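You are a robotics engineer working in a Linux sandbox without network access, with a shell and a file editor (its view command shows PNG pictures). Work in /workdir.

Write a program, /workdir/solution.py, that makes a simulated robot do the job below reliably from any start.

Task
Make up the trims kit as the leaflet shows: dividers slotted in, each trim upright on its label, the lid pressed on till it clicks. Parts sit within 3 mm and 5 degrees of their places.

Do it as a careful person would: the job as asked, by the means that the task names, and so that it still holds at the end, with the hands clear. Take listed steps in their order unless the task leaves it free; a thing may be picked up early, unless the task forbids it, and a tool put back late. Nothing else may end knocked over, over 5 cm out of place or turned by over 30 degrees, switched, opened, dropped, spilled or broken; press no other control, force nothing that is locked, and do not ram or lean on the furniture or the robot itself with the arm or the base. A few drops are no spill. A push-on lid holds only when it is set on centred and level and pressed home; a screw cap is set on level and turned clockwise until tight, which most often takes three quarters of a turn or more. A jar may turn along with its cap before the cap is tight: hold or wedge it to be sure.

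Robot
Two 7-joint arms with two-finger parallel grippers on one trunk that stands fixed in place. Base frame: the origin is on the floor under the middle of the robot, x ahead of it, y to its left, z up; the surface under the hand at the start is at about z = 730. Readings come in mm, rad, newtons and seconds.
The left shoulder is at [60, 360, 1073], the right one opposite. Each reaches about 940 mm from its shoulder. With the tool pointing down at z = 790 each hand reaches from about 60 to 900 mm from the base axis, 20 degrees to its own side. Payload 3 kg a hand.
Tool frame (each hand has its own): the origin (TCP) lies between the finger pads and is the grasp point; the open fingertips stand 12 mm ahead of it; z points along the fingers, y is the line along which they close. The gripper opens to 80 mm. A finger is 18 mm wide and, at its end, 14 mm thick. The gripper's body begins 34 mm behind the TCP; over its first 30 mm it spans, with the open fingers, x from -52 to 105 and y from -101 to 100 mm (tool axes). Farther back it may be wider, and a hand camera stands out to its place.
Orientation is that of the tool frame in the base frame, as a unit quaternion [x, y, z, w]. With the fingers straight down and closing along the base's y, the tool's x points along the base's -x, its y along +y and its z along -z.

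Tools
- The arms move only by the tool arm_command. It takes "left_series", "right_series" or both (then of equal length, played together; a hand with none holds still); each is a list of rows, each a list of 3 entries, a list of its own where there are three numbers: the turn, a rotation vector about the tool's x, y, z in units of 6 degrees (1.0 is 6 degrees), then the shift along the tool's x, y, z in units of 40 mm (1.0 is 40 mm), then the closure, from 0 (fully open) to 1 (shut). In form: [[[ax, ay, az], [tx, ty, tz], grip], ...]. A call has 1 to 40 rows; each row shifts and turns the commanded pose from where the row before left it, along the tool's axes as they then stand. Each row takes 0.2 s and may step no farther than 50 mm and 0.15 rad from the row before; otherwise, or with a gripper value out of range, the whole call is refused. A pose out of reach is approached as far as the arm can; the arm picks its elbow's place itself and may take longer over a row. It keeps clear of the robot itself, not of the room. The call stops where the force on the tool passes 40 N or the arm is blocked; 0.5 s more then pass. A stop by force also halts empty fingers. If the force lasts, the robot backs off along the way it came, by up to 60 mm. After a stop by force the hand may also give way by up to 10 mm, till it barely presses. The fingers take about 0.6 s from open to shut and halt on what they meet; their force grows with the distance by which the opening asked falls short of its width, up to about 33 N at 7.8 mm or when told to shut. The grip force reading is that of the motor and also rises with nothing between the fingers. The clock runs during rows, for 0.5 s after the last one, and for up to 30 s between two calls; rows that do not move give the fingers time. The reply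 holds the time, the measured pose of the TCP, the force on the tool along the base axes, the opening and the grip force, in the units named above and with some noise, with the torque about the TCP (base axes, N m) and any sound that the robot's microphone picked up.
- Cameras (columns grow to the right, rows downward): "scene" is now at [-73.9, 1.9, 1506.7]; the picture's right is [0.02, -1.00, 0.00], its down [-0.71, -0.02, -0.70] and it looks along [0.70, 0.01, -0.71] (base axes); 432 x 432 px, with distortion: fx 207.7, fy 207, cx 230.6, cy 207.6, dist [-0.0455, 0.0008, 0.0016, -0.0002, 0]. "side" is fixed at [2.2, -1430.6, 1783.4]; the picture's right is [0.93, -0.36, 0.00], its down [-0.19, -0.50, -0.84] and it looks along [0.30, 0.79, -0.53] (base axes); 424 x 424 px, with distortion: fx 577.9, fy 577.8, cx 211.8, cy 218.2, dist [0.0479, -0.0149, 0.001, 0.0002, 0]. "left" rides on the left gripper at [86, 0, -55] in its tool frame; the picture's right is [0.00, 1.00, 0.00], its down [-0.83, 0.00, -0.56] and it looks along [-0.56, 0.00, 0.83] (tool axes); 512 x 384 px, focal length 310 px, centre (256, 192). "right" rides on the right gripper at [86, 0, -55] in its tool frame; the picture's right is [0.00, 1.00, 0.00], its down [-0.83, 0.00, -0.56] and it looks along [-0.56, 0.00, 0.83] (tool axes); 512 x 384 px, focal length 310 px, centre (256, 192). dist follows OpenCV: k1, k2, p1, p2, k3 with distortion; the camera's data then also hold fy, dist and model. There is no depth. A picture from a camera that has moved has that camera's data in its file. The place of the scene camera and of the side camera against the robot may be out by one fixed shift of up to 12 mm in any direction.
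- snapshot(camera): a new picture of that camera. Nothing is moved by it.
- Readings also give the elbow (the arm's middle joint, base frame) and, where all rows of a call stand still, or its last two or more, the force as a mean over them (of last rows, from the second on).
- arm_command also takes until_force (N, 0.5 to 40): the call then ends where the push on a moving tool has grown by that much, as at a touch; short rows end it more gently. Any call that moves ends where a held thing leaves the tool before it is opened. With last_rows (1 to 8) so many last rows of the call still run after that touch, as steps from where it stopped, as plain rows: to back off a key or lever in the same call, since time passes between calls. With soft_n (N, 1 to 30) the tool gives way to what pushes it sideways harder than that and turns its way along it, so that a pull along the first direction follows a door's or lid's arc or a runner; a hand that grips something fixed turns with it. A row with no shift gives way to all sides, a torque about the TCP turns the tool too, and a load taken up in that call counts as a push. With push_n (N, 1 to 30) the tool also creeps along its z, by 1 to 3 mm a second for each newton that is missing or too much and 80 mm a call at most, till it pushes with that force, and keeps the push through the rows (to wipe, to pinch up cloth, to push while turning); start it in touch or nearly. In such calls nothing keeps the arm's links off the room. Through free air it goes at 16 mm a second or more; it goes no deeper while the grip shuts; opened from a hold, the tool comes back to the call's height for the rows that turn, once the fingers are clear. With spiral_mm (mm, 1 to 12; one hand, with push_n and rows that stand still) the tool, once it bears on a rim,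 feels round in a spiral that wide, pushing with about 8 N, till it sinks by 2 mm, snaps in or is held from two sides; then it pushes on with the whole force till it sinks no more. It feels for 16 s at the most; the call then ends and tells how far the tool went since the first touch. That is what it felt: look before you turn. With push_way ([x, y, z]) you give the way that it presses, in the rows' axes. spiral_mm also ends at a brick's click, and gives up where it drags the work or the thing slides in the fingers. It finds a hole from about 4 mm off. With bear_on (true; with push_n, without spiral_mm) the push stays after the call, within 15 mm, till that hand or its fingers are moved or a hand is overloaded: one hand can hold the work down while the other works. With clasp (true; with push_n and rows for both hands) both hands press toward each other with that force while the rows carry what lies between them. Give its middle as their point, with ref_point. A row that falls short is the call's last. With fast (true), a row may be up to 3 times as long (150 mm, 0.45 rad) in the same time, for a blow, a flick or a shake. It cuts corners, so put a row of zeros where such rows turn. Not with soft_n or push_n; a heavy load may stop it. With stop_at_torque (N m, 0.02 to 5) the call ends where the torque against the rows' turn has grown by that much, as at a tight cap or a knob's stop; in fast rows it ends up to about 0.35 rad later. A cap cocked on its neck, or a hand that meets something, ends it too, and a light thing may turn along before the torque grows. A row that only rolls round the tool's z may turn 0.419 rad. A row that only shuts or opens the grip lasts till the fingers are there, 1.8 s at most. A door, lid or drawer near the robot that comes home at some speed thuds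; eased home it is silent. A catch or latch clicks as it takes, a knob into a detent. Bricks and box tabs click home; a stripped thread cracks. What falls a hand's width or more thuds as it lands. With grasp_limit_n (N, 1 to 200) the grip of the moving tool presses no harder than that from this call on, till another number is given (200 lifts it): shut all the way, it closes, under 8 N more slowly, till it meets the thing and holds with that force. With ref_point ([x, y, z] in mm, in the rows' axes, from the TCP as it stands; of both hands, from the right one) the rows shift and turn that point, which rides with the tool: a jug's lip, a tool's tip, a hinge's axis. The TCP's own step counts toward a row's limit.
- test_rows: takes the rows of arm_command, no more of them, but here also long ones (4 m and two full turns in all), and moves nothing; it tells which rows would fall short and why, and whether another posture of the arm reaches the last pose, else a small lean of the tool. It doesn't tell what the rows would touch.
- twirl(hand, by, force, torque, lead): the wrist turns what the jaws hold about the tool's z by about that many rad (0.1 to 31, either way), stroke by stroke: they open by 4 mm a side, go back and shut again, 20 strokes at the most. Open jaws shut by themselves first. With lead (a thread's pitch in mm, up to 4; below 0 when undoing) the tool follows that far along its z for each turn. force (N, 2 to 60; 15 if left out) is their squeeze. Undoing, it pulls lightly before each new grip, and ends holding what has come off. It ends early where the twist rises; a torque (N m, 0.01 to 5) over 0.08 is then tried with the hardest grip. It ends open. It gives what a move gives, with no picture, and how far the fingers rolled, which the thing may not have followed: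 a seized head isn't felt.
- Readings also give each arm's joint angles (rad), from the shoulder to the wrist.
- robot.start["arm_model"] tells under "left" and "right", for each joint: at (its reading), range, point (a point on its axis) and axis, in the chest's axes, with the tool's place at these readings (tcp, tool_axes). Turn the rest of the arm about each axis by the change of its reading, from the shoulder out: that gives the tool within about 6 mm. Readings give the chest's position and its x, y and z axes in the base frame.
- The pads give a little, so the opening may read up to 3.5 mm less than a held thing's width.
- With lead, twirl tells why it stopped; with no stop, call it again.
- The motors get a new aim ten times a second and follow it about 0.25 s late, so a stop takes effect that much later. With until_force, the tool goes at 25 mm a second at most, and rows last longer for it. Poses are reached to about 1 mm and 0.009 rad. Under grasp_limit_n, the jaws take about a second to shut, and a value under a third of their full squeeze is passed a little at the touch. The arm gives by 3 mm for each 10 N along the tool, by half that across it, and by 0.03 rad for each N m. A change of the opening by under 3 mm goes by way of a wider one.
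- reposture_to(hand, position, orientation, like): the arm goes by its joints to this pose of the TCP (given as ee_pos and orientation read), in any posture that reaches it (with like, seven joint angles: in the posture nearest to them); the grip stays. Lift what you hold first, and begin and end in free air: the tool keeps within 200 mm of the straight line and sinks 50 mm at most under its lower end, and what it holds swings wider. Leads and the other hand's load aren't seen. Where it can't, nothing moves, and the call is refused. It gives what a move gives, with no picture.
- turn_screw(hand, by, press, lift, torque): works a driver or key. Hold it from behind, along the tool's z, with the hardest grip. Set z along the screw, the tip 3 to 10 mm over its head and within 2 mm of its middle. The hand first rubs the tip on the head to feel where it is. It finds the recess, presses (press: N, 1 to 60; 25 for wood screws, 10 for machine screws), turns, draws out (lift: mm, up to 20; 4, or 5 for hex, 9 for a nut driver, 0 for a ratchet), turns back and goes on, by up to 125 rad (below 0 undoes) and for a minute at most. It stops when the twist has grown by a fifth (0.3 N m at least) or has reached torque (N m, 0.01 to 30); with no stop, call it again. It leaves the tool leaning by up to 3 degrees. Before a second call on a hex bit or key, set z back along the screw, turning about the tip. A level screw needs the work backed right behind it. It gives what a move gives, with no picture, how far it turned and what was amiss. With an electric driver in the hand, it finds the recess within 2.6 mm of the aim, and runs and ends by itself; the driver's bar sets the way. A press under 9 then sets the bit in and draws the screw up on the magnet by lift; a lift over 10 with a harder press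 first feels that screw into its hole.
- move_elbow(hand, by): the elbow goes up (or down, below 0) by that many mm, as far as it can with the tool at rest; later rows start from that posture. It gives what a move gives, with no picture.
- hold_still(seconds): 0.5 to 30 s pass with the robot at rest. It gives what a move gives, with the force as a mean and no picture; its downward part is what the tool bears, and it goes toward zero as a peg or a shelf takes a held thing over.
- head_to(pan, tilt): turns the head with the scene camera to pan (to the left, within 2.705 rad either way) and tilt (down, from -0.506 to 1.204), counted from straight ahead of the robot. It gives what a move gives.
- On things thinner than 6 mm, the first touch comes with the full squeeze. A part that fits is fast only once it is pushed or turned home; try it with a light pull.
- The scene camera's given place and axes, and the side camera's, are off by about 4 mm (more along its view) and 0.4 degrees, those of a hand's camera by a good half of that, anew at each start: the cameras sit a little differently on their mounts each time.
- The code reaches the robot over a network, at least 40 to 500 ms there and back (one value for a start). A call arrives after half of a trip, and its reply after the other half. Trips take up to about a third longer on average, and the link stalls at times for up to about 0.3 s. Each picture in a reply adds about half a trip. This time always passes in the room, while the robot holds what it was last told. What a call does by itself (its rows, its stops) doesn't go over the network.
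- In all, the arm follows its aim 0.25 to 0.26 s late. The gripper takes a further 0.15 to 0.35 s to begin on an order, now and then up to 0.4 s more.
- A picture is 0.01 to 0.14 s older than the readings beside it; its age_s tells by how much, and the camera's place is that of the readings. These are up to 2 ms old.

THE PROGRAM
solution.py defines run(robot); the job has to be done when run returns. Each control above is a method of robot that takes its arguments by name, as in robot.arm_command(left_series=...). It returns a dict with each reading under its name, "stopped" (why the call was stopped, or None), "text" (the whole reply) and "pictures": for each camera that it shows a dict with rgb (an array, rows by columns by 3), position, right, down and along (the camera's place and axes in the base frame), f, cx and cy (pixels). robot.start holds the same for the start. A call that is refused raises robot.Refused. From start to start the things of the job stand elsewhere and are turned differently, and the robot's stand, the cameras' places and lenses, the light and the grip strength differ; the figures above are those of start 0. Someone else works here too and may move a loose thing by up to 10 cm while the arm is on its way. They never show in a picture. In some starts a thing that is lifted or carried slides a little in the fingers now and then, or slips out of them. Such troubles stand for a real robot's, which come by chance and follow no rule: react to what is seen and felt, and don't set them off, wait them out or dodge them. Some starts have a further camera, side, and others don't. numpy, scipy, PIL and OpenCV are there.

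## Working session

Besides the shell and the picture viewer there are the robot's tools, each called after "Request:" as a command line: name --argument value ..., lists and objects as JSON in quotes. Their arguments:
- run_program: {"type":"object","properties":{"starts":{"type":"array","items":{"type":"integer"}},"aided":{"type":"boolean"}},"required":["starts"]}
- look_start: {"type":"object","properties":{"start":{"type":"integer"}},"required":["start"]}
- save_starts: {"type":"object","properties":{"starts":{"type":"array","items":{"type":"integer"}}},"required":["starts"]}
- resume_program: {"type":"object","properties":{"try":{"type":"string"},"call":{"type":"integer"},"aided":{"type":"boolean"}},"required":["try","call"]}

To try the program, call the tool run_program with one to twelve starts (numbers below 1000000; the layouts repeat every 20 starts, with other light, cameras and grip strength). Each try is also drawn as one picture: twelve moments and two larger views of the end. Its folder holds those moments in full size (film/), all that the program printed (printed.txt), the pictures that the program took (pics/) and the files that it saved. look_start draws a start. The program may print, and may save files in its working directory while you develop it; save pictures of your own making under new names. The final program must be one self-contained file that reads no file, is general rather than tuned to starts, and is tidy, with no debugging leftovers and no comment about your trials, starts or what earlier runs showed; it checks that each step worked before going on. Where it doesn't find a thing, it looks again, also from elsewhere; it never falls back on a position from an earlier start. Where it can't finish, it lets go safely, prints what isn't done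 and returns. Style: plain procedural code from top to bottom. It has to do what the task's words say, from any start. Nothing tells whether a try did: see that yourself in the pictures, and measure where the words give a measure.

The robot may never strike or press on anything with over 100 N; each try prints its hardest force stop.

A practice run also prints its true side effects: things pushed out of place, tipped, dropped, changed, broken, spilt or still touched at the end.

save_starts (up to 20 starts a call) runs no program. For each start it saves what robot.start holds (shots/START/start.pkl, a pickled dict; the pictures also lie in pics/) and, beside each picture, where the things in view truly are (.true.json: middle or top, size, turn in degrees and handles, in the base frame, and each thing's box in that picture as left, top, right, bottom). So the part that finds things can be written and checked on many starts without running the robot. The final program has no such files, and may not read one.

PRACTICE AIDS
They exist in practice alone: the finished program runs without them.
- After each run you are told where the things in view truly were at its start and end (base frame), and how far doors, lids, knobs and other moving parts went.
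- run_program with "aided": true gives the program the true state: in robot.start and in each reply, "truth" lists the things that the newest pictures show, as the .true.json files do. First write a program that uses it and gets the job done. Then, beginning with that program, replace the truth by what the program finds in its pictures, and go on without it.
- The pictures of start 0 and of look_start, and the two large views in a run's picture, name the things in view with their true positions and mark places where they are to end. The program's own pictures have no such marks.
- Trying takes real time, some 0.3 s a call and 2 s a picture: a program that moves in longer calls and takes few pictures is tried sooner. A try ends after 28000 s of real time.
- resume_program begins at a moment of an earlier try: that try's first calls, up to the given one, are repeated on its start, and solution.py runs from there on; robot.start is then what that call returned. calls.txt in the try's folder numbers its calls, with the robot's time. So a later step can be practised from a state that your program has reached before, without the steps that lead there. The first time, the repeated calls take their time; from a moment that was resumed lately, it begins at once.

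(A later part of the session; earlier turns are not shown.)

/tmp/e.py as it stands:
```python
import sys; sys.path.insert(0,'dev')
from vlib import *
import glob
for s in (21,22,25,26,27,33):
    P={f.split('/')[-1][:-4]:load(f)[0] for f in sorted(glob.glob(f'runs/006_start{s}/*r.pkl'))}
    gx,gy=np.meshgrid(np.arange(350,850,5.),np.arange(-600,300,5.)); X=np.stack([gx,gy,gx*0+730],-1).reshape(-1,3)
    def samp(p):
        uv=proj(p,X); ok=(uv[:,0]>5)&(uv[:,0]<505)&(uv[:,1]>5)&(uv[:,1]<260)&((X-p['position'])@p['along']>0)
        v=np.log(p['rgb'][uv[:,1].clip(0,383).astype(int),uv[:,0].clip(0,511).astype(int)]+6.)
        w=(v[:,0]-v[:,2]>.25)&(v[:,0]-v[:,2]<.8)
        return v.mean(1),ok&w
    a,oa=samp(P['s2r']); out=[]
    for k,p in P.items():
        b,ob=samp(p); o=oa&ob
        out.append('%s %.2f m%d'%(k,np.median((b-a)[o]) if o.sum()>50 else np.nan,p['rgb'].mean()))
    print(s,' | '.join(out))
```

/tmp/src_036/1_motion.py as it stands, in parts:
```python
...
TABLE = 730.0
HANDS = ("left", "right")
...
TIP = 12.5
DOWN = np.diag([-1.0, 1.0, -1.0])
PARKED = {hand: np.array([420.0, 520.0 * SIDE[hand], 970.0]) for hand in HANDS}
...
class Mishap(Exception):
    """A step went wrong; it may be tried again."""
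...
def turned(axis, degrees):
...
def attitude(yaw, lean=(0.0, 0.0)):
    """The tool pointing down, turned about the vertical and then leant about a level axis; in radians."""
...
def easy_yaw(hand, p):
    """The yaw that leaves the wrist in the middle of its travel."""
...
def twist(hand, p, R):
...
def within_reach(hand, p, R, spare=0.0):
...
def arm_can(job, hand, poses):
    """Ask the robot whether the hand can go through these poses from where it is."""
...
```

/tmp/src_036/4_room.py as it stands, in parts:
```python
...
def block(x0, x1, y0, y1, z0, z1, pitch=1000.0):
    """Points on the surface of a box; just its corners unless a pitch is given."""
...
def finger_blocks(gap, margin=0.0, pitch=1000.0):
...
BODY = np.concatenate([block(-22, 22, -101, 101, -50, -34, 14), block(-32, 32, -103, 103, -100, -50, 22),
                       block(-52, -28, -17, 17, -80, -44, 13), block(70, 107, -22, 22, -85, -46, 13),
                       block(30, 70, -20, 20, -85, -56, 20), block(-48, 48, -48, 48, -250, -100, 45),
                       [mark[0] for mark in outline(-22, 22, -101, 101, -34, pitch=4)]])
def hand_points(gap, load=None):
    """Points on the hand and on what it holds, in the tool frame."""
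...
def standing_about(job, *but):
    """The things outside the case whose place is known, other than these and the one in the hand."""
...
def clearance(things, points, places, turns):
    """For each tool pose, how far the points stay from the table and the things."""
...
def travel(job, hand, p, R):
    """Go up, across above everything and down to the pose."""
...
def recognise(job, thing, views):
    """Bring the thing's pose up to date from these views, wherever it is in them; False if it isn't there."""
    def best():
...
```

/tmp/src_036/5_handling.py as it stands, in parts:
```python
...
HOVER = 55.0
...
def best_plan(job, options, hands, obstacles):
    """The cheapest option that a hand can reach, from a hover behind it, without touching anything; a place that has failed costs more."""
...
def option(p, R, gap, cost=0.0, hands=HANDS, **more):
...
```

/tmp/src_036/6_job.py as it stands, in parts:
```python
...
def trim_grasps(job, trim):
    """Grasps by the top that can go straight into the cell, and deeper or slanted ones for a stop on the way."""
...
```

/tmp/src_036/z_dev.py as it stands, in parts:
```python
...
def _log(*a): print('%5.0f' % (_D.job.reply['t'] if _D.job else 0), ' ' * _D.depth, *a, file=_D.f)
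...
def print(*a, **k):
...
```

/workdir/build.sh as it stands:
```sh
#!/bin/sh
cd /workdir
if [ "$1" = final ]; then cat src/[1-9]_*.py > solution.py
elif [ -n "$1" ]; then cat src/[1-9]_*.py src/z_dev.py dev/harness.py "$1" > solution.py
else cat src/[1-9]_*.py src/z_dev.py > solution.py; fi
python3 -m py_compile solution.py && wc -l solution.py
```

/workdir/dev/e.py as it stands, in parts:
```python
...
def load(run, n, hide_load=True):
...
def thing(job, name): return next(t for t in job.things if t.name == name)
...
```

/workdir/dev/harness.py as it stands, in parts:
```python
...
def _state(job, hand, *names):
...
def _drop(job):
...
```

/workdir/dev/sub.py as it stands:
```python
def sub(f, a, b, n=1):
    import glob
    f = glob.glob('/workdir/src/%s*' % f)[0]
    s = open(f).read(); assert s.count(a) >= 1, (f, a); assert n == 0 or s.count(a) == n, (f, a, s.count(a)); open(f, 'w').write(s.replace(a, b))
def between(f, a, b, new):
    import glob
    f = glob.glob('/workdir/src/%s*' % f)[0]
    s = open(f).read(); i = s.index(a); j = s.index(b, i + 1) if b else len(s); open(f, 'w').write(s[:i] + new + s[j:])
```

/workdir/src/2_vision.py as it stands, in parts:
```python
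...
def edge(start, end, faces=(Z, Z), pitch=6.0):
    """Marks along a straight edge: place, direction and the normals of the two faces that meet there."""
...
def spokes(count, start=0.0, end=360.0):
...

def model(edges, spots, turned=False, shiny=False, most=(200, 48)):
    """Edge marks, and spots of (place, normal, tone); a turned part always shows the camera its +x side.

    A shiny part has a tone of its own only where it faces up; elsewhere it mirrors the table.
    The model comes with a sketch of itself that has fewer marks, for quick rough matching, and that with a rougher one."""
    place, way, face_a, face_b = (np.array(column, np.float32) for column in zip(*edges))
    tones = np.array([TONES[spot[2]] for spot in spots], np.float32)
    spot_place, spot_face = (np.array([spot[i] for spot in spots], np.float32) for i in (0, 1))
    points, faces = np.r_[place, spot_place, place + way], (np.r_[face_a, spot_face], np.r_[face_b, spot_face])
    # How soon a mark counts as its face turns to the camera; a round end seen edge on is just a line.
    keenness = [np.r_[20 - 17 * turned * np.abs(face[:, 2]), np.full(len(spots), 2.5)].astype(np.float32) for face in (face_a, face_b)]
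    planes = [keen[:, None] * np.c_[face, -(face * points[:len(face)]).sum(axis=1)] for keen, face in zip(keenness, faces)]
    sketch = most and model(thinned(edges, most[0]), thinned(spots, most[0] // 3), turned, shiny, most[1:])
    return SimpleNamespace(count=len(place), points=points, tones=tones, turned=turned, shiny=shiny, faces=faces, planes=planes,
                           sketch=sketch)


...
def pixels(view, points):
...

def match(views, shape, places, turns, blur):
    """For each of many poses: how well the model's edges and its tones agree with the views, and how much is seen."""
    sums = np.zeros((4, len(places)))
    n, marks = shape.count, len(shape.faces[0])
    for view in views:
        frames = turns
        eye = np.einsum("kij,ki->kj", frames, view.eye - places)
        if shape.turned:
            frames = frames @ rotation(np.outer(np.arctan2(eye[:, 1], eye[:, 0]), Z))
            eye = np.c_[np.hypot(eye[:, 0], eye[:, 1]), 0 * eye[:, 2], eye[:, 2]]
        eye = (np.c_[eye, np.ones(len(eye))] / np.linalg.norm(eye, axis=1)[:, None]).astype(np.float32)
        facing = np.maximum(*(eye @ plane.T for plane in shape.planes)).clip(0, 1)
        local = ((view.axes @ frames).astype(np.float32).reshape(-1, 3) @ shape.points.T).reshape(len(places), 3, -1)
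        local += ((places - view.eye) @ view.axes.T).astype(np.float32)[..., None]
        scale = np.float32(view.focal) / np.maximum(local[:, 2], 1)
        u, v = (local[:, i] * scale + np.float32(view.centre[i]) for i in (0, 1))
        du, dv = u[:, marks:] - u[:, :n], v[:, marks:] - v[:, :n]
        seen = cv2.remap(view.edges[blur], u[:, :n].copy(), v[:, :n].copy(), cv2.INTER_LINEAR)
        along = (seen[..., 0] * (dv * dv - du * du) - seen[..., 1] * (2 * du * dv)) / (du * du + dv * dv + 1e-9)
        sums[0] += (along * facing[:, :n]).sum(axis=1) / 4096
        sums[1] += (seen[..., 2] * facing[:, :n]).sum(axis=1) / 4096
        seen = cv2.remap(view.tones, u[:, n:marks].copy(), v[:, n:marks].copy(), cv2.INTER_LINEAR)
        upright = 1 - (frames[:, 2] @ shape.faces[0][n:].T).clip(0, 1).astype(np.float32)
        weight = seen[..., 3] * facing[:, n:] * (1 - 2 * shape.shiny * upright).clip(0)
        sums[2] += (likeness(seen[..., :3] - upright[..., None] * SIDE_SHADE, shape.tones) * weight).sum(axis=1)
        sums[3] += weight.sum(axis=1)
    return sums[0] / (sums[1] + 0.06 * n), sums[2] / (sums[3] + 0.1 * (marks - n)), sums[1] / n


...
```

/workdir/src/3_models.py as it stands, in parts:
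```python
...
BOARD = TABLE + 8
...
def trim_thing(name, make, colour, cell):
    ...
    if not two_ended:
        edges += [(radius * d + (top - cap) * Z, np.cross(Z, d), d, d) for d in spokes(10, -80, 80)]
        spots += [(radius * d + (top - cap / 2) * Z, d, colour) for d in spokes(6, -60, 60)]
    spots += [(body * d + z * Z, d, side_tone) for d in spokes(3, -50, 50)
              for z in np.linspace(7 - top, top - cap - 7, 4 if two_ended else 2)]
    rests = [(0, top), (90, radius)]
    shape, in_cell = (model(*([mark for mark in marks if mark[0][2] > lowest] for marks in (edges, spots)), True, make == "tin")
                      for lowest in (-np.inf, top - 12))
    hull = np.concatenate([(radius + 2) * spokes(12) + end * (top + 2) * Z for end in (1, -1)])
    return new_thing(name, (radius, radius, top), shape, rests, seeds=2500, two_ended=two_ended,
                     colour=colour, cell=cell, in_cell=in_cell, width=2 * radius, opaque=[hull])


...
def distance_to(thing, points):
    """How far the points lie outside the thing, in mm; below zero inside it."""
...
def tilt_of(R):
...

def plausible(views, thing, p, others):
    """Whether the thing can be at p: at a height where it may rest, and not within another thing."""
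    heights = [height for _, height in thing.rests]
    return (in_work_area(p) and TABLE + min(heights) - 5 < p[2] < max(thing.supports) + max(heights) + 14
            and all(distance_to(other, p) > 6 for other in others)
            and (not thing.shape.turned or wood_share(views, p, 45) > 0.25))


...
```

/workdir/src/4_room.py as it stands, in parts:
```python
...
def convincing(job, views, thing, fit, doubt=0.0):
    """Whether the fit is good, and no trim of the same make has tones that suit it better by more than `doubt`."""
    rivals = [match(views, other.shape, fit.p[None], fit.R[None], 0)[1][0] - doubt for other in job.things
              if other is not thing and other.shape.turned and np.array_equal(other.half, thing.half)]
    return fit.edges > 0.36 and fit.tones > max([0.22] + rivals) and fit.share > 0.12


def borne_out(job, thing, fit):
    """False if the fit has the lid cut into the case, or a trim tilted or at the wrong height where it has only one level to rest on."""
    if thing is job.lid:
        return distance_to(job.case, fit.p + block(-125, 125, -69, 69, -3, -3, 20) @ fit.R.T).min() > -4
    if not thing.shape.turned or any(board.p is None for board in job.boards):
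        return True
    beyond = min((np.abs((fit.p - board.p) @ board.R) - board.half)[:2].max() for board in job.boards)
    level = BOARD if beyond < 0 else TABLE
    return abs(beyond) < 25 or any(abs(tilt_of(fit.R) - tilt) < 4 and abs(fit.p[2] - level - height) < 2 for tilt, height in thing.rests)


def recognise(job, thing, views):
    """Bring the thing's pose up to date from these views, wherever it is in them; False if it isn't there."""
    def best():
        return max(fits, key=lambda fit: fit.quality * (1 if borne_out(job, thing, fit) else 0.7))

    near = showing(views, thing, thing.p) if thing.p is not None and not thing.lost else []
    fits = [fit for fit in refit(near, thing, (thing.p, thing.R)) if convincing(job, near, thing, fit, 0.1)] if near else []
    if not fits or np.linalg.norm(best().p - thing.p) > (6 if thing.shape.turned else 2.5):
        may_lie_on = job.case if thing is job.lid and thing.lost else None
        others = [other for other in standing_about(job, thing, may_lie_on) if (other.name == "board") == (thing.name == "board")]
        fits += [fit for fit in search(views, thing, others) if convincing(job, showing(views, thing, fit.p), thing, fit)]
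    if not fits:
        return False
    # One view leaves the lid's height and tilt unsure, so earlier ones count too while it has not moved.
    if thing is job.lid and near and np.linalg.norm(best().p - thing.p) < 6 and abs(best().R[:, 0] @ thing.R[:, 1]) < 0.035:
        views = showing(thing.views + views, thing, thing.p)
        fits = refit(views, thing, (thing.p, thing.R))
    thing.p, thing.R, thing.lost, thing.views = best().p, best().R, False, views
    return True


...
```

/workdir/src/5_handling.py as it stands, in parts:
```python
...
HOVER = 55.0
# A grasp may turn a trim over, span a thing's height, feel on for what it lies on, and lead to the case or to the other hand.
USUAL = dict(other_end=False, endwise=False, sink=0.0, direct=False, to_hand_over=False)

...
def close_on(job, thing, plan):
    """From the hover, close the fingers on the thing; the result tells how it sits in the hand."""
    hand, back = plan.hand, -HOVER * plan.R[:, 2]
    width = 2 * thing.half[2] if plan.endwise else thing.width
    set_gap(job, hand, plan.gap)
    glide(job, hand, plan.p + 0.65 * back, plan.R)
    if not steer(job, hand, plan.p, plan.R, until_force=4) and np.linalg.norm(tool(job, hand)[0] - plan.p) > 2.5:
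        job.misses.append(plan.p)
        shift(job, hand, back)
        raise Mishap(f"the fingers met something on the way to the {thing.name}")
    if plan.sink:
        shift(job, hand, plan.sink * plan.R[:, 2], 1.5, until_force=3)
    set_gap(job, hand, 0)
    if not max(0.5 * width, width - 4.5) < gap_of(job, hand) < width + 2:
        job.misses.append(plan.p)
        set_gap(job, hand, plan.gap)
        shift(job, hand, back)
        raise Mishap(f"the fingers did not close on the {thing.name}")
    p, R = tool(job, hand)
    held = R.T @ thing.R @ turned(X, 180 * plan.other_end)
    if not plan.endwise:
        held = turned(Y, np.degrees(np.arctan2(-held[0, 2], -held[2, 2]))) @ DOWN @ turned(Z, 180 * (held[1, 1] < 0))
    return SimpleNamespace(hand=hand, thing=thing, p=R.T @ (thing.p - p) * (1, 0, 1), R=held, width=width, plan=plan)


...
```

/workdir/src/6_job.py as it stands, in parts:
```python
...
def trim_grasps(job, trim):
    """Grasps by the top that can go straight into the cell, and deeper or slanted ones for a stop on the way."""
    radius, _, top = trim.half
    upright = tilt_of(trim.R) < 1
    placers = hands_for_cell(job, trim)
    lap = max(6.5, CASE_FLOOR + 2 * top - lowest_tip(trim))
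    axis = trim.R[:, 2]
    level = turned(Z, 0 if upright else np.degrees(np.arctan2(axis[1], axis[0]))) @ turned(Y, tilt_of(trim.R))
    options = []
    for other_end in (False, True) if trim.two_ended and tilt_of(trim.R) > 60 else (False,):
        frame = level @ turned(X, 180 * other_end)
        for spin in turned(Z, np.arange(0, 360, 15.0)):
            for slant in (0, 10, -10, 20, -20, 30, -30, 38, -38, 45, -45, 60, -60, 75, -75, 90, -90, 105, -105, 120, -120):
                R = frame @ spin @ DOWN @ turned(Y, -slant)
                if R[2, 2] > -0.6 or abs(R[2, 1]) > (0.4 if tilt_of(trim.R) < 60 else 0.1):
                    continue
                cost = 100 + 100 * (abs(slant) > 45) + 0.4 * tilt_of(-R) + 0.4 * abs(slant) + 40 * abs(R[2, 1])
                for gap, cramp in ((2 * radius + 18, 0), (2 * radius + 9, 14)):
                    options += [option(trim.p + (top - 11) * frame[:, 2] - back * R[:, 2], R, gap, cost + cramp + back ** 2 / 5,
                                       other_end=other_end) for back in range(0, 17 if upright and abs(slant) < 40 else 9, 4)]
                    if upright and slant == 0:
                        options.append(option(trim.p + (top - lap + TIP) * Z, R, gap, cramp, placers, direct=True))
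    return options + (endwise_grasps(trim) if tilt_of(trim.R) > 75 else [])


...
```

```bash
cd /workdir && python3 - <<'EOF'
import sys; sys.path.insert(0,'dev')
from sub import *
sub('2_', '''def match(views, shape, places, turns, blur):''', '''def agreement(seen, du, dv):
    """How well samples of the edge field agree with edges that run that way in the picture."""
    return (seen[..., 0] * (dv * dv - du * du) - seen[..., 1] * (2 * du * dv)) / (4096 * (du * du + dv * dv) + 1e-6)


def match(views, shape, places, turns, blur):''')
sub('2_', '''        du, dv = u[:, marks:] - u[:, :n], v[:, marks:] - v[:, :n]
''', '')
sub('2_', '''        along = (seen[..., 0] * (dv * dv - du * du) - seen[..., 1] * (2 * du * dv)) / (du * du + dv * dv + 1e-9)
        sums[0] += (along * facing[:, :n]).sum(axis=1) / 4096
''', '''        sums[0] += (agreement(seen, u[:, marks:] - u[:, :n], v[:, marks:] - v[:, :n]) * facing[:, :n]).sum(axis=1)
''')
sub('2_', '''def model(edges''', '''def cylinder(radius, half_height):
    return np.concatenate([radius * spokes(20) + end * half_height * Z for end in (1, -1)])


def model(edges''')
sub('3_', '''    hull = np.concatenate([(radius + 2) * spokes(12) + end * (top + 2) * Z for end in (1, -1)])
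''', '')
sub('3_', 'opaque=[hull])', 'opaque=[cylinder(radius + 2, top + 2)])')
sub('3_', '''def plausible(''', '''def outline_share(views, trim, fit):
    """Along how much of the trim's outline, where that is in sight, the views show an edge."""
    rims, backed, in_sight = fit.p + cylinder(*(trim.half[1:] - 0.4)) @ fit.R.T, 0.0, 1.0
    for view in views:
        corners = cv2.convexHull(pixels(view, rims).astype(np.float32))[:, 0].T
        ways = np.roll(corners, -1, axis=1) - corners
        u, v = corners[..., None] + ways[..., None] * np.linspace(0.1, 0.9, 5, dtype=np.float32)
        seen = cv2.remap(view.edges[1], u.copy(), v.copy(), cv2.INTER_LINEAR)
        lengths = seen[..., 2] / 4096 * np.hypot(*ways)[:, None]
        backed += lengths[agreement(seen, *ways[..., None]) > 0.15].sum()
        in_sight += lengths.sum()
    return backed / in_sight


def plausible(''')
sub('4_', '''    return fit.edges > 0.36 and fit.tones > max([0.22] + rivals) and fit.share > 0.12
''', '''    return (fit.edges > 0.36 and fit.tones > max([0.22] + rivals) and fit.share > 0.12
            and (not thing.shape.turned or outline_share(views, thing, fit) > 0.75))
''')
between('4_', 'def borne_out(', 'def recognise(', '''def off_board(job, p):
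    """The level step to p from the nearest edge of a board, and whether p lies over that board."""
    steps = []
    for board in (board for board in job.boards if board.p is not None):
        local = ((p - board.p) @ board.R)[:2]
        beyond = np.abs(local) - board.half[:2]
        steps.append((beyond.max(), board.R[:, beyond.argmax()] * np.sign(local[beyond.argmax()])))
    return min(steps, key=lambda step: step[0], default=(np.inf, X))


def borne_out(job, thing, fit):
    """False if the fit has the lid cut into the case, or a trim tilted or at the wrong height where it has only one level to rest on."""
    if thing is job.lid:
        return distance_to(job.case, fit.p + block(-125, 125, -69, 69, -3, -3, 20) @ fit.R.T).min() > -4
    if not thing.shape.turned or any(board.p is None for board in job.boards):
        return True
    beyond = off_board(job, fit.p)[0]
    level = BOARD if beyond < 0 else TABLE
    return abs(beyond) < 25 or any(abs(tilt_of(fit.R) - tilt) < 4 and abs(fit.p[2] - level - height) < 2 for tilt, height in thing.rests)


def likely_top(job, trim, p):
    """Which way the top of a lying trim with like ends points: as before, else away from a board it toppled off, else to the robot."""
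    if trim.R is not None and tilt_of(trim.R) > 60:
        return trim.R[:, 2]
    beyond, outward = off_board(job, p)
    return outward if 0 < beyond < 60 else -p


''')
sub('4_', '''    """The level step to p from the nearest edge of a board, and whether p lies over that board."""
''', '''    """How far p lies beyond the nearest board's edge, below zero over the board, and the way out across that edge."""
''')
sub('4_', '''    thing.p, thing.R, thing.lost, thing.views = best().p, best().R, False, views
''', '''    p, R = best().p, best().R
    if thing.two_ended and tilt_of(R) > 60 and R[:2, 2] @ likely_top(job, thing, p)[:2] < 0:
        R = R @ turned(X, 180)
    thing.p, thing.R, thing.lost, thing.views = p, R, False, views
''')
sub('5_', '''# A grasp may turn a trim over, span a thing's height, feel on for what it lies on, and lead to the case or to the other hand.
USUAL = dict(other_end=False, endwise''', '''# A grasp may span a thing's height, feel on for what it lies on, and lead straight to the case or to the other hand.
USUAL = dict(endwise''')
sub('5_', 'held = R.T @ thing.R @ turned(X, 180 * plan.other_end)', 'held = R.T @ thing.R')
between('6_', '    level = turned(Z, 0 if upright', '    return options + (endwise', '''    frame = turned(Z, 0 if upright else np.degrees(np.arctan2(axis[1], axis[0]))) @ turned(Y, tilt_of(trim.R))
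    options = []
    for spin, size, side in product(turned(Z, np.arange(0, 360, 15.0)), (0, 10, 20, 30, 38, 45, 60, 75, 90, 105, 120, 135), (1, -1)):
        R = frame @ spin @ DOWN @ turned(Y, -side * size)
        if R[2, 2] > -0.6 or abs(R[2, 1]) > (0.4 if tilt_of(trim.R) < 60 else 0.1) or (size, side) == (0, -1):
            continue
        cost = 100 + 100 * (size > 45) + 0.4 * tilt_of(-R) + 0.4 * size + 40 * abs(R[2, 1])
        for gap, cramp in ((2 * radius + 18, 0), (2 * radius + 9, 14)):
            options += [option(trim.p + (top - 11) * axis - back * R[:, 2], R, gap, cost + cramp + back ** 2 / 5)
                        for back in range(0, 17 if upright and size < 40 else 9, 4)]
            if upright and size == 0:
                options.append(option(trim.p + (top - lap + TIP) * Z, R, gap, cramp, placers, direct=True))
''')
EOF
time python3 dev/lying.py; cat > dev/d9.py <<'EOF'
import sys; sys.path.insert(0,'/workdir/dev')
from e import *
import e
e.arm_can = lambda *a: True
e.tool = lambda job, hand: (PARKED[hand], DOWN)
for run,name in (('029_start61','red spool'),('035_start67','white spool'),('036_start73','white spool'),('029_start59','red spool')):
    job, v = load(run, 21); job.load=None
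    views=[load(run,k)[1] for k in range(1,13)]
    t=thing(job,name); t.p=t.R=None
    print(run, recognise(job,t,views), t.p, t.R[:,2], tilt_of(t.R))
    plan = best_plan(job, trim_grasps(job, t), HANDS, standing_about(job,t))
    print('   ',plan and (plan.hand, plan.p, plan.cost, plan.endwise, plan.gap, 'lean %.0f'%tilt_of(-plan.R), 'slant %.0f'%np.degrees(np.arccos(-plan.R[:,2]@t.R[:,2]))))
EOF
python3 dev/d9.py
```

```text
elastic roll {'ok': 13, 'rough': 2}
needle tube {'ok': 10, 'absent': 4, 'miss': 1}
orange button pot {'ok': 20}
press stud tin {'ok': 15, 'miss': 1, 'absent': 9}
red spool {'ok': 20}
size label roll {'rough': 2, 'ok': 13}
white spool {'ok': 20}
037_start10 35 size label roll rough dist 302 [ 0.9  2.5 -3.2] tilt 52 e0.91 t0.76 s0.69
037_start10 37 size label roll rough dist 330 [ 2.4 -2.5 -6. ] tilt 90 e0.53 t0.66 s0.53
037_start10 43 elastic roll rough dist 322 [ 3.8  0.9 -6. ] tilt 90 e0.53 t0.45 s0.54
037_start11 52 needle tube miss dist 1291 
037_start8 21 press stud tin miss dist 303 
037_start9 38 elastic roll rough dist 325 [5.3 0.5 2. ] tilt 90 e0.59 t0.55 s0.40
029_start61 True [899.9 218.6 744. ] [ 1.   0.1 -0. ] 90.00000000000001
    ('left', array([905.8, 219.2, 747.5]), np.float64(277.2), False, np.float64(37.0), 'lean 30', 'slant 120')
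035_start67 True [564.   47.1 744. ] [ 0.1 -1.   0. ] 89.99999999999999
    ('left', array([565. ,  39.2, 752. ]), np.float64(248.8), False, np.float64(46.0), 'lean 0', 'slant 90')
036_start73 True [723.6 147.7 744. ] [-0.2 -1.  -0. ] 90.00000000000001
    ('left', array([721.7, 140. , 748. ]), np.float64(239.20000034150945), False, np.float64(46.0), 'lean 0', 'slant 90')
029_start59 True [808.1  -2.1 744. ] [ 0.2 -1.   0. ] 89.99999999999999
    None
real	1m1.744s
user	1m55.748s
sys	0m2.850s
```

```bash
cd /workdir && cat > dev/d10.py <<'EOF'
import sys; sys.path.insert(0,'/workdir/dev')
from e import *
import e
e.arm_can = lambda *a: True
e.tool = lambda job, hand: (PARKED[hand], DOWN)
run,name='029_start59','red spool'
job, v = load(run, 21); job.load=None
t=thing(job,name); 
if t.R[1,2]>0: t.R=t.R@turned(X,180)
print([(o.name,o.p.round()) for o in standing_about(job,t) if distance_to(o,t.p)<200], job.case.R[:,0])
O=trim_grasps(job,t)
for o in O:
    for h in HANDS:
        if within_reach(h,o.p,o.R) and within_reach(h,o.p-HOVER*o.R[:,2],o.R) and o.gap<40 or (o.endwise and within_reach(h,o.p,o.R)):
            f=[(clearance([x],np.concatenate(finger_blocks(o.gap,pitch=8.0)),o.p[None],o.R[None])[0],clearance([x],BODY,o.p[None],o.R[None])[0],x.name) for x in standing_about(job,t)]
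            print(h,o.p,o.endwise,'slant %.0f'%np.degrees(np.arccos(-o.R[:,2]@t.R[:,2])),'twist %.0f'%np.degrees(twist(h,o.p,o.R)),'fingers %.1f %s'%min((a,n) for a,b,n in f),'body %.1f %s'%min((b,n) for a,b,n in f))
EOF
python3 dev/d10.py; grep -n "red spool" -A3 runs/029_start59/log.txt | sed -n 5,30p | cut -c1-170
```

```text
[('case', array([ 711., -161.,  756.])), ('leaflet', array([ 996., -140.,  844.])), ('board', array([733., 175., 734.])), ('orange button pot', array([670., 123., 756.])), ('blue spool', array([848., 156., 757.]))] [-0.4 -0.9  0. ]
left [809.6 -10.  744. ] False slant 135 twist -9 fingers -1.2 blue spool body -29.1 blue spool
left [809.1  -7.3 746.8] False slant 135 twist -9 fingers 1.6 blue spool body -26.3 blue spool
left [808.6  -4.5 749.7] False slant 135 twist -9 fingers 4.5 blue spool body -23.5 blue spool
left [808.2  -2.2 744. ] True slant 90 twist 80 fingers -1.2 blue spool body -29.1 blue spool
right [808.2  -2.2 744. ] True slant 90 twist -61 fingers -1.2 blue spool body -29.1 blue spool
left [808.2  -2.2 744. ] True slant 90 twist 80 fingers -1.2 blue spool body -29.1 blue spool
right [808.2  -2.2 744. ] True slant 90 twist -61 fingers -1.2 blue spool body -29.1 blue spool
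left [805.4  -2.6 746.8] True slant 90 twist 81 fingers -2.8 case body -26.3 blue spool
right [805.4  -2.6 746.8] True slant 90 twist -61 fingers -2.8 case body -26.3 blue spool
left [805.4  -2.6 746.8] True slant 90 twist 81 fingers 0.1 case body -26.3 blue spool
right [805.4  -2.6 746.8] True slant 90 twist -61 fingers 0.1 case body -26.3 blue spool
left [802.6  -3.1 749.7] True slant 90 twist 81 fingers -4.4 case body -23.9 case
right [802.6  -3.1 749.7] True slant 90 twist -61 fingers -4.4 case body -23.9 case
left [802.6  -3.1 749.7] True slant 90 twist 81 fingers -1.6 case body -23.9 case
right [802.6  -3.1 749.7] True slant 90 twist -61 fingers -1.6 case body -23.9 case
left [799.9  -3.6 752.5] True slant 90 twist 81 fingers -6.1 case body -21.0 case
right [799.9  -3.6 752.5] True slant 90 twist -61 fingers -6.1 case body -21.0 case
left [799.9  -3.6 752.5] True slant 90 twist 81 fingers -3.2 case body -21.0 case
right [799.9  -3.6 752.5] True slant 90 twist -61 fingers -3.2 case body -21.0 case
left [808.2  -2.2 744. ] True slant 90 twist 80 fingers -1.3 blue spool body -19.6 case
right [808.2  -2.2 744. ] True slant 90 twist -61 fingers -1.3 blue spool body -19.6 case
left [808.2  -2.2 744. ] True slant 90 twist 80 fingers -1.3 blue spool body -19.6 case
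right [808.2  -2.2 744. ] True slant 90 twist -61 fingers -1.3 blue spool body -19.6 case
left [806.3  -2.5 747.5] True slant 90 twist 81 fingers 0.3 board body -16.2 case
right [806.3  -2.5 747.5] True slant 90 twist -61 fingers 0.3 board body -16.2 case
left [806.3  -2.5 747.5] True slant 90 twist 81 fingers 2.1 blue spool body -16.2 case
right [806.3  -2.5 747.5] True slant 90 twist -61 fingers 2.1 blue spool body -16.2 case
left [804.3  -2.8 750.9] True slant 90 twist 81 fingers -0.4 case body -15.5 case
right [804.3  -2.8 750.9] True slant 90 twist -61 fingers -0.4 case body -15.5 case
left [804.3  -2.8 750.9] True slant 90 twist 81 fingers 2.4 case body -15.5 case
right [804.3  -2.8 750.9] True slant 90 twist -61 fingers 2.4 case body -15.5 case
left [802.3  -3.2 754.4] True slant 90 twist 81 fingers -1.6 case body -15.7 case
right [802.3  -3.2 754.4] True slant 90 twist -61 fingers -1.6 case body -15.7 case
left [802.3  -3.2 754.4] True slant 90 twist 81 fingers 1.2 case body -15.7 case
right [802.3  -3.2 754.4] True slant 90 twist -61 fingers 1.2 case body -15.7 case
right [806.2  -2.5 751.7] True slant 90 twist -61 fingers 1.9 board body -10.3 case
right [806.2  -2.5 751.7] True slant 90 twist -61 fingers 4.8 board body -10.3 case
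right [805.2  -2.7 755.6] True slant 90 twist -61 fingers 4.3 board body -6.5 case
right [805.2  -2.7 755.6] True slant 90 twist -61 fingers 7.0 board body -6.5 case
right [806.2  -2.5 751.7] True slant 90 twist 119 fingers 1.9 board body -3.1 case
right [806.2  -2.5 751.7] True slant 90 twist 119 fingers 4.8 board body -3.1 case
right [805.2  -2.7 755.6] True slant 90 twist 119 fingers 4.3 board body 0.7 case
right [805.2  -2.7 755.6] True slant 90 twist 119 fingers 7.0 board body 0.7 case
left [808.2  -2.2 744. ] True slant 90 twist -100 fingers -1.3 blue spool body -19.6 case
right [808.2  -2.2 744. ] True slant 90 twist 119 fingers -1.3 blue spool body -19.6 case
left [808.2  -2.2 744. ] True slant 90 twist -100 fingers -1.3 blue spool body -19.6 case
right [808.2  -2.2 744. ] True slant 90 twist 119 fingers -1.3 blue spool body -19.6 case
left [806.3  -2.5 747.5] True slant 90 twist -99 fingers 0.3 board body -16.1 case
right [806.3  -2.5 747.5] True slant 90 twist 119 fingers 0.3 board body -16.1 case
left [806.3  -2.5 747.5] True slant 90 twist -99 fingers 2.1 blue spool body -16.1 case
right [806.3  -2.5 747.5] True slant 90 twist 119 fingers 2.1 blue spool body -16.1 case
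left [804.3  -2.8 750.9] True slant 90 twist -99 fingers -0.4 case body -12.6 case
right [804.3  -2.8 750.9] True slant 90 twist 119 fingers -0.4 case body -12.6 case
left [804.3  -2.8 750.9] True slant 90 twist -99 fingers 2.4 case body -12.6 case
right [804.3  -2.8 750.9] True slant 90 twist 119 fingers 2.4 case body -12.6 case
left [802.3  -3.2 754.4] True slant 90 twist -99 fingers -1.6 case body -9.2 case
right [802.3  -3.2 754.4] True slant 90 twist 119 fingers -1.6 case body -9.2 case
left [802.3  -3.2 754.4] True slant 90 twist -99 fingers 1.2 case body -9.2 case
right [802.3  -3.2 754.4] True slant 90 twist 119 fingers 1.2 case body -9.2 case
left [808.2  -2.2 744. ] True slant 90 twist -100 fingers -1.2 blue spool body -25.3 case
right [808.2  -2.2 744. ] True slant 90 twist 119 fingers -1.2 blue spool body -25.3 case
left [808.2  -2.2 744. ] True slant 90 twist -100 fingers -1.2 blue spool body -25.3 case
right [808.2  -2.2 744. ] True slant 90 twist 119 fingers -1.2 blue spool body -25.3 case
left [805.4  -2.6 746.8] True slant 90 twist -99 fingers -2.8 case body -25.3 case
right [805.4  -2.6 746.8] True slant 90 twist 119 fingers -2.8 case body -25.3 case
left [805.4  -2.6 746.8] True slant 90 twist -99 fingers 0.1 case body -25.3 case
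right [805.4  -2.6 746.8] True slant 90 twist 119 fingers 0.1 case body -25.3 case
left [802.6  -3.1 749.7] True slant 90 twist -99 fingers -4.4 case body -23.9 case
right [802.6  -3.1 749.7] True slant 90 twist 119 fingers -4.4 case body -23.9 case
left [802.6  -3.1 749.7] True slant 90 twist -99 fingers -1.6 case body -23.9 case
right [802.6  -3.1 749.7] True slant 90 twist 119 fingers -1.6 case body -23.9 case
left [799.9  -3.6 752.5] True slant 90 twist -99 fingers -6.1 case body -21.0 case
right [799.9  -3.6 752.5] True slant 90 twist 119 fingers -6.1 case body -21.0 case
left [799.9  -3.6 752.5] True slant 90 twist -99 fingers -3.2 case body -21.0 case
right [799.9  -3.6 752.5] True slant 90 twist 119 fingers -3.2 case body -21.0 case
--
93:  434  PLACE_TRIM red spool cpu 75 wall 615
94-  434   plan 280 None
95:  434   FIND_AGAIN right red spool cpu 75 wall 615
96:  439    see red spool [38] True [808.4  -2.1 744. ] tilt 90 yaw 99.4 ['e0.73 t0.62 s0.65', 'e0.63 t0.62 s0.65'] ERR [-0.6 -0.1  0. ] tilt 90 yaw 10.0
97-  439   plan 280 None
98:  439   SLIDE_CASE red spool cpu 76 wall 620
99-  439    plan 24 ('right', array([ 631.8, -159.1,  789. ]), 'lean 0 gap 18 cost 9', False)
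100-  445    see case [39] True [ 706.2 -162.3  756. ] tilt 0 yaw -116.5 ['e0.79 t0.46 s0.54'] ERR [0.2 0.7 0. ] tilt 0 yaw -117.0
101-  445    plan 24 ('right', array([ 632.4, -159. ,  789. ]), 'lean 0 gap 18 cost 9', False)
--
103:  461  PRINT no hand can get at the red spool; trying again
104:  461  PLACE_TRIM red spool cpu 78 wall 646
105-  465   see case [41] True [ 625.5 -162.   756. ] tilt 0 yaw -116.7 ['e0.83 t0.50 s0.51'] ERR [-0.5  0.   0. ] tilt 0 yaw -117.0
106:  465   off red spool [41] None ERR [-139.6 -147.9   11. ] tilt 90 yaw 10.0
107:  465   FIND_AGAIN right red spool cpu 79 wall 651
108:  469    see red spool [42] True [808.1  -2.  744. ] tilt 90 yaw 99.5 ['e0.66 t0.60 s0.65', 'e0.56 t0.59 s0.65'] ERR [-0.9 -0.   0. ] tilt 90 yaw 10.0
109-  469   plan 280 ('right', array([805. ,  -2.5, 755.6]), 'lean 15 gap 54 cost 302', False)
110:  476   see red spool [43] True [808.6  -1.9 744. ] tilt 90 yaw 100.0 ['e0.88 t0.58 s0.49', 'e0.89 t0.58 s0.49'] ERR [-0.4  0.1  0. ] tilt 90 yaw 10.0
111-  476   plan 280 ('right', array([805.5,  -2.4, 755.6]), 'lean 15 gap 54 cost 302', False)
112:  490   held red spool ENDWISE 37.9 [-0.3 -0.  11.8] pitch -180.0
113:  490   SET_DOWN red spool cpu 80 wall 677
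114-  492    inhand 44 [-0.3 -0.  11.8] pitch -180.0 SEEN [-0.5 -0.1  0.1] 8.1 m1.03  gap 37.9 TRUE [ 0.2 -0.2  0.2] tilt 91
115-  492    plan 144 ('right', array([460. , -90.3, 755.8]), 'lean 0 gap 58 cost 49', False)
116-  498    inhand 45 [-0.3 -0.  11.8] pitch -180.0 SEEN [-0.5 -0.1  0.1] 359.5 m1.13  gap 37.9 TRUE [-0.6  0.   0.2] tilt 91
--
```

```bash
cd /workdir && cat dev/offs.py | head -30; time python3 dev/regress.py spool,tube,pot,tin,roll 035 036 2>&1 | tail -40
```

```text
import sys,re,glob,os; sys.path.insert(0,'/workdir/dev')
from e import *
from multiprocessing import Pool
def one(a):
    run,n,names=a
    job,v=load(run,n); out=[]
    if not recognise(job,job.case,[v]): return out
    for name in names:
        t=thing(job,name); mid=cell_of(job,t,CASE_FLOOR+t.half[2])
        tr=[x for x in truth(v,t.name) if np.linalg.norm(x['centre']-mid)<25]
        if not tr: continue
        s0=match([v],t.in_cell,mid[None],np.eye(3)[None],0)[2][0]
        fit=max((polish([v],t.in_cell,(mid,np.eye(3)),(l,l,0,0,0,0)) for l in (1.5,6,9)),key=lambda f:f.merit)
        out.append((run,n,name,len(names),s0,fit.share,fit.edges,fit.tones,np.linalg.norm((fit.p-tr[0]['centre'])[:2])))
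    return out
if __name__=='__main__':
    todo={}
    for r in sys.argv[1:]:
      for d in sorted(glob.glob('/workdir/runs/%s*'%r)):
        for l in open(d+'/log.txt'):
            m=re.search(r' off (.*) \[(\d+)\] ',l)
            if m: todo.setdefault((os.path.basename(d),int(m.group(2))),[]).append(m.group(1))
    R=sum(Pool(2).map(one,[(*k,v) for k,v in todo.items()]),[]); pickle.dump(R,open('/tmp/offs.pkl','wb'))
    print(len(R),'share',np.percentile([r[4] for r in R],[0,2,5,10,25,50,100]).round(2).tolist(),'err',np.percentile([r[8] for r in R],[50,90,95,99]).round(2).tolist())
    for r in R:
        if r[8]>1.8 or r[4]<0.45 or r[6]<0.45: print(*r[:4],'s0 %.2f s %.2f e %.2f t %.2f err %.1f'%r[4:])
186 median 0.5214836210286727 p95 1.1203876449102246
035_start65 51 orange button pot [-0.4 -2.5  0.4]
036_start72 46 press stud tin None
036_start72 48 press stud tin None
036_start72 49 press stud tin None
036_start72 51 press stud tin None
036_start72 52 press stud tin None
036_start72 56 press stud tin None
036_start72 57 press stud tin None
036_start72 59 press stud tin None
036_start72 60 press stud tin None
036_start72 82 press stud tin None
036_start72 83 press stud tin None
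036_start72 85 press stud tin None
036_start72 86 press stud tin None
036_start72 88 press stud tin None
036_start72 89 press stud tin None
036_start72 91 press stud tin None
036_start72 92 press stud tin None
036_start72 94 press stud tin None
036_start72 95 press stud tin None
036_start72 97 press stud tin None
036_start72 98 press stud tin None
real	1m6.914s
user	2m1.578s
sys	0m4.325s
```

```bash
cd /workdir && time python3 dev/offs.py 035 036 2>&1 | tail -30; grep -n "orange" runs/035_start65/log.txt | cut -c1-200
```

```text
255 share [0.0, 0.06, 0.76, 0.79, 0.79, 0.97, 1.0] err [0.58, 1.04, 1.37, 18.7]
035_start64 57 needle tube 8 s0 0.00 s 0.26 e 0.47 t 0.25 err 21.8
035_start65 66 elastic roll 8 s0 0.29 s 0.26 e 0.60 t 0.21 err 1.6
035_start67 58 white spool 8 s0 0.92 s 0.92 e 0.98 t 0.44 err 1.8
035_start67 58 elastic roll 8 s0 0.27 s 0.25 e 0.69 t 0.37 err 1.4
035_start68 63 elastic roll 8 s0 0.00 s 0.20 e 0.64 t 0.29 err 7.9
036_start69 53 white spool 8 s0 0.05 s 0.10 e 0.91 t 0.00 err 0.2
036_start74 67 elastic roll 8 s0 0.18 s 0.17 e 0.61 t 0.25 err 3.7
036_start75 57 needle tube 8 s0 0.00 s 0.50 e 0.42 t 0.33 err 21.7
036_start77 56 elastic roll 8 s0 0.00 s 0.22 e 0.59 t 0.23 err 23.4
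036_start78 56 press stud tin 8 s0 0.02 s 0.47 e 0.32 t 0.34 err 16.2
13:   64  see orange button pot [1, 2] True [660.8 -24.4 752.4] tilt 18 yaw -62.7 ['e0.67 t0.61 s3.59', 'e0.38 t0.42 s3.54'] ERR [-0.2 -0.4  0.4] tilt 19 yaw -26.0
142:  584  PLACE_TRIM orange button pot cpu 91 wall 871
144:  591   see orange button pot [51] True [660.3 -22.3 751.2] tilt 24 yaw -61.8 ['e0.55 t0.53 s0.73', 'e0.34 t0.41 s0.83 x'] ERR [-0.7  1.7 -0.8] tilt 19 yaw -26.0
146:  604   held orange button pot  32.8 [-3.2  0.  10.2] pitch -19.9
153:  618  PLACE_TRIM orange button pot cpu 96 wall 907
155:  625   see orange button pot [54] True [ 548.3 -149.2  748. ] tilt 0 yaw -60.0 ['e0.62 t0.56 s0.83', 'e0.68 t0.55 s0.83'] ERR [ 0.3 -0.2  0. ] tilt 0 yaw 2.0
157:  639   held orange button pot  32.4 [-0.1  0.  22.7] pitch -0.2
163:  658   off orange button pot [56] [0.3 0.4 0. ] ERR [0.3 0.7 0. ] tilt 0 yaw -24.0
202:  783   off orange button pot [66] [0.7 0.1 0. ] ERR [0.3 0.7 0. ] tilt 0 yaw -24.0
real	1m0.076s
user	1m53.011s
sys	0m3.662s
```

```bash
cd /workdir && cat > dev/x11.py <<'EOF'
_RNG = SimpleNamespace(r=None, todo=set())
_lower = lower_into_cell
def lower_into_cell(job, t):
    """Emulated slip that topples the trim, somewhere on the way to the case."""
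    if t.name not in _RNG.todo: return _lower(job, t)
    _RNG.todo.discard(t.name)
    rng, hand = _RNG.r, job.load.hand
    start = job.load.plan.p
    for _ in range(300):
        spot = start + (job.case.p - start) * rng.uniform(0, 0.9) + np.r_[rng.normal(0, 30, 2), 0]
        p = np.r_[spot[:2], 805]
        R = attitude(easy_yaw(hand, p) + rng.uniform(-1.6, 1.6)) @ turned(Y, -48)
        if within_reach(hand, p, R, 15) and clearance(standing_about(job), hand_points(70, job.load), p[None], R[None])[0] > 12 and distance_to(job.case, p * (1, 1, 0) + 756 * Z) > 45 and arm_can(job, hand, [(p, R)]):
            travel(job, hand, p, R)
            _drop(job)
            _log('EMULATED SLIP', t.name, p)
            _state(job, hand, t.name)
            raise Mishap('emulated slip')
    return _lower(job, t)
_run = run
def run(robot):
    _RNG.r = np.random.default_rng(int(abs(robot.start['left_force'][0] * 1000 + robot.start['left_ee_pos'][0] * 10)))
    _RNG.todo = {'press stud tin', 'orange button pot', str(_RNG.r.choice(['size label roll', 'elastic roll'])), str(_RNG.r.choice(['needle tube', 'blue spool']))}
    _run(robot)
EOF
./build.sh dev/x11.py
```

```text
1991 solution.py
```

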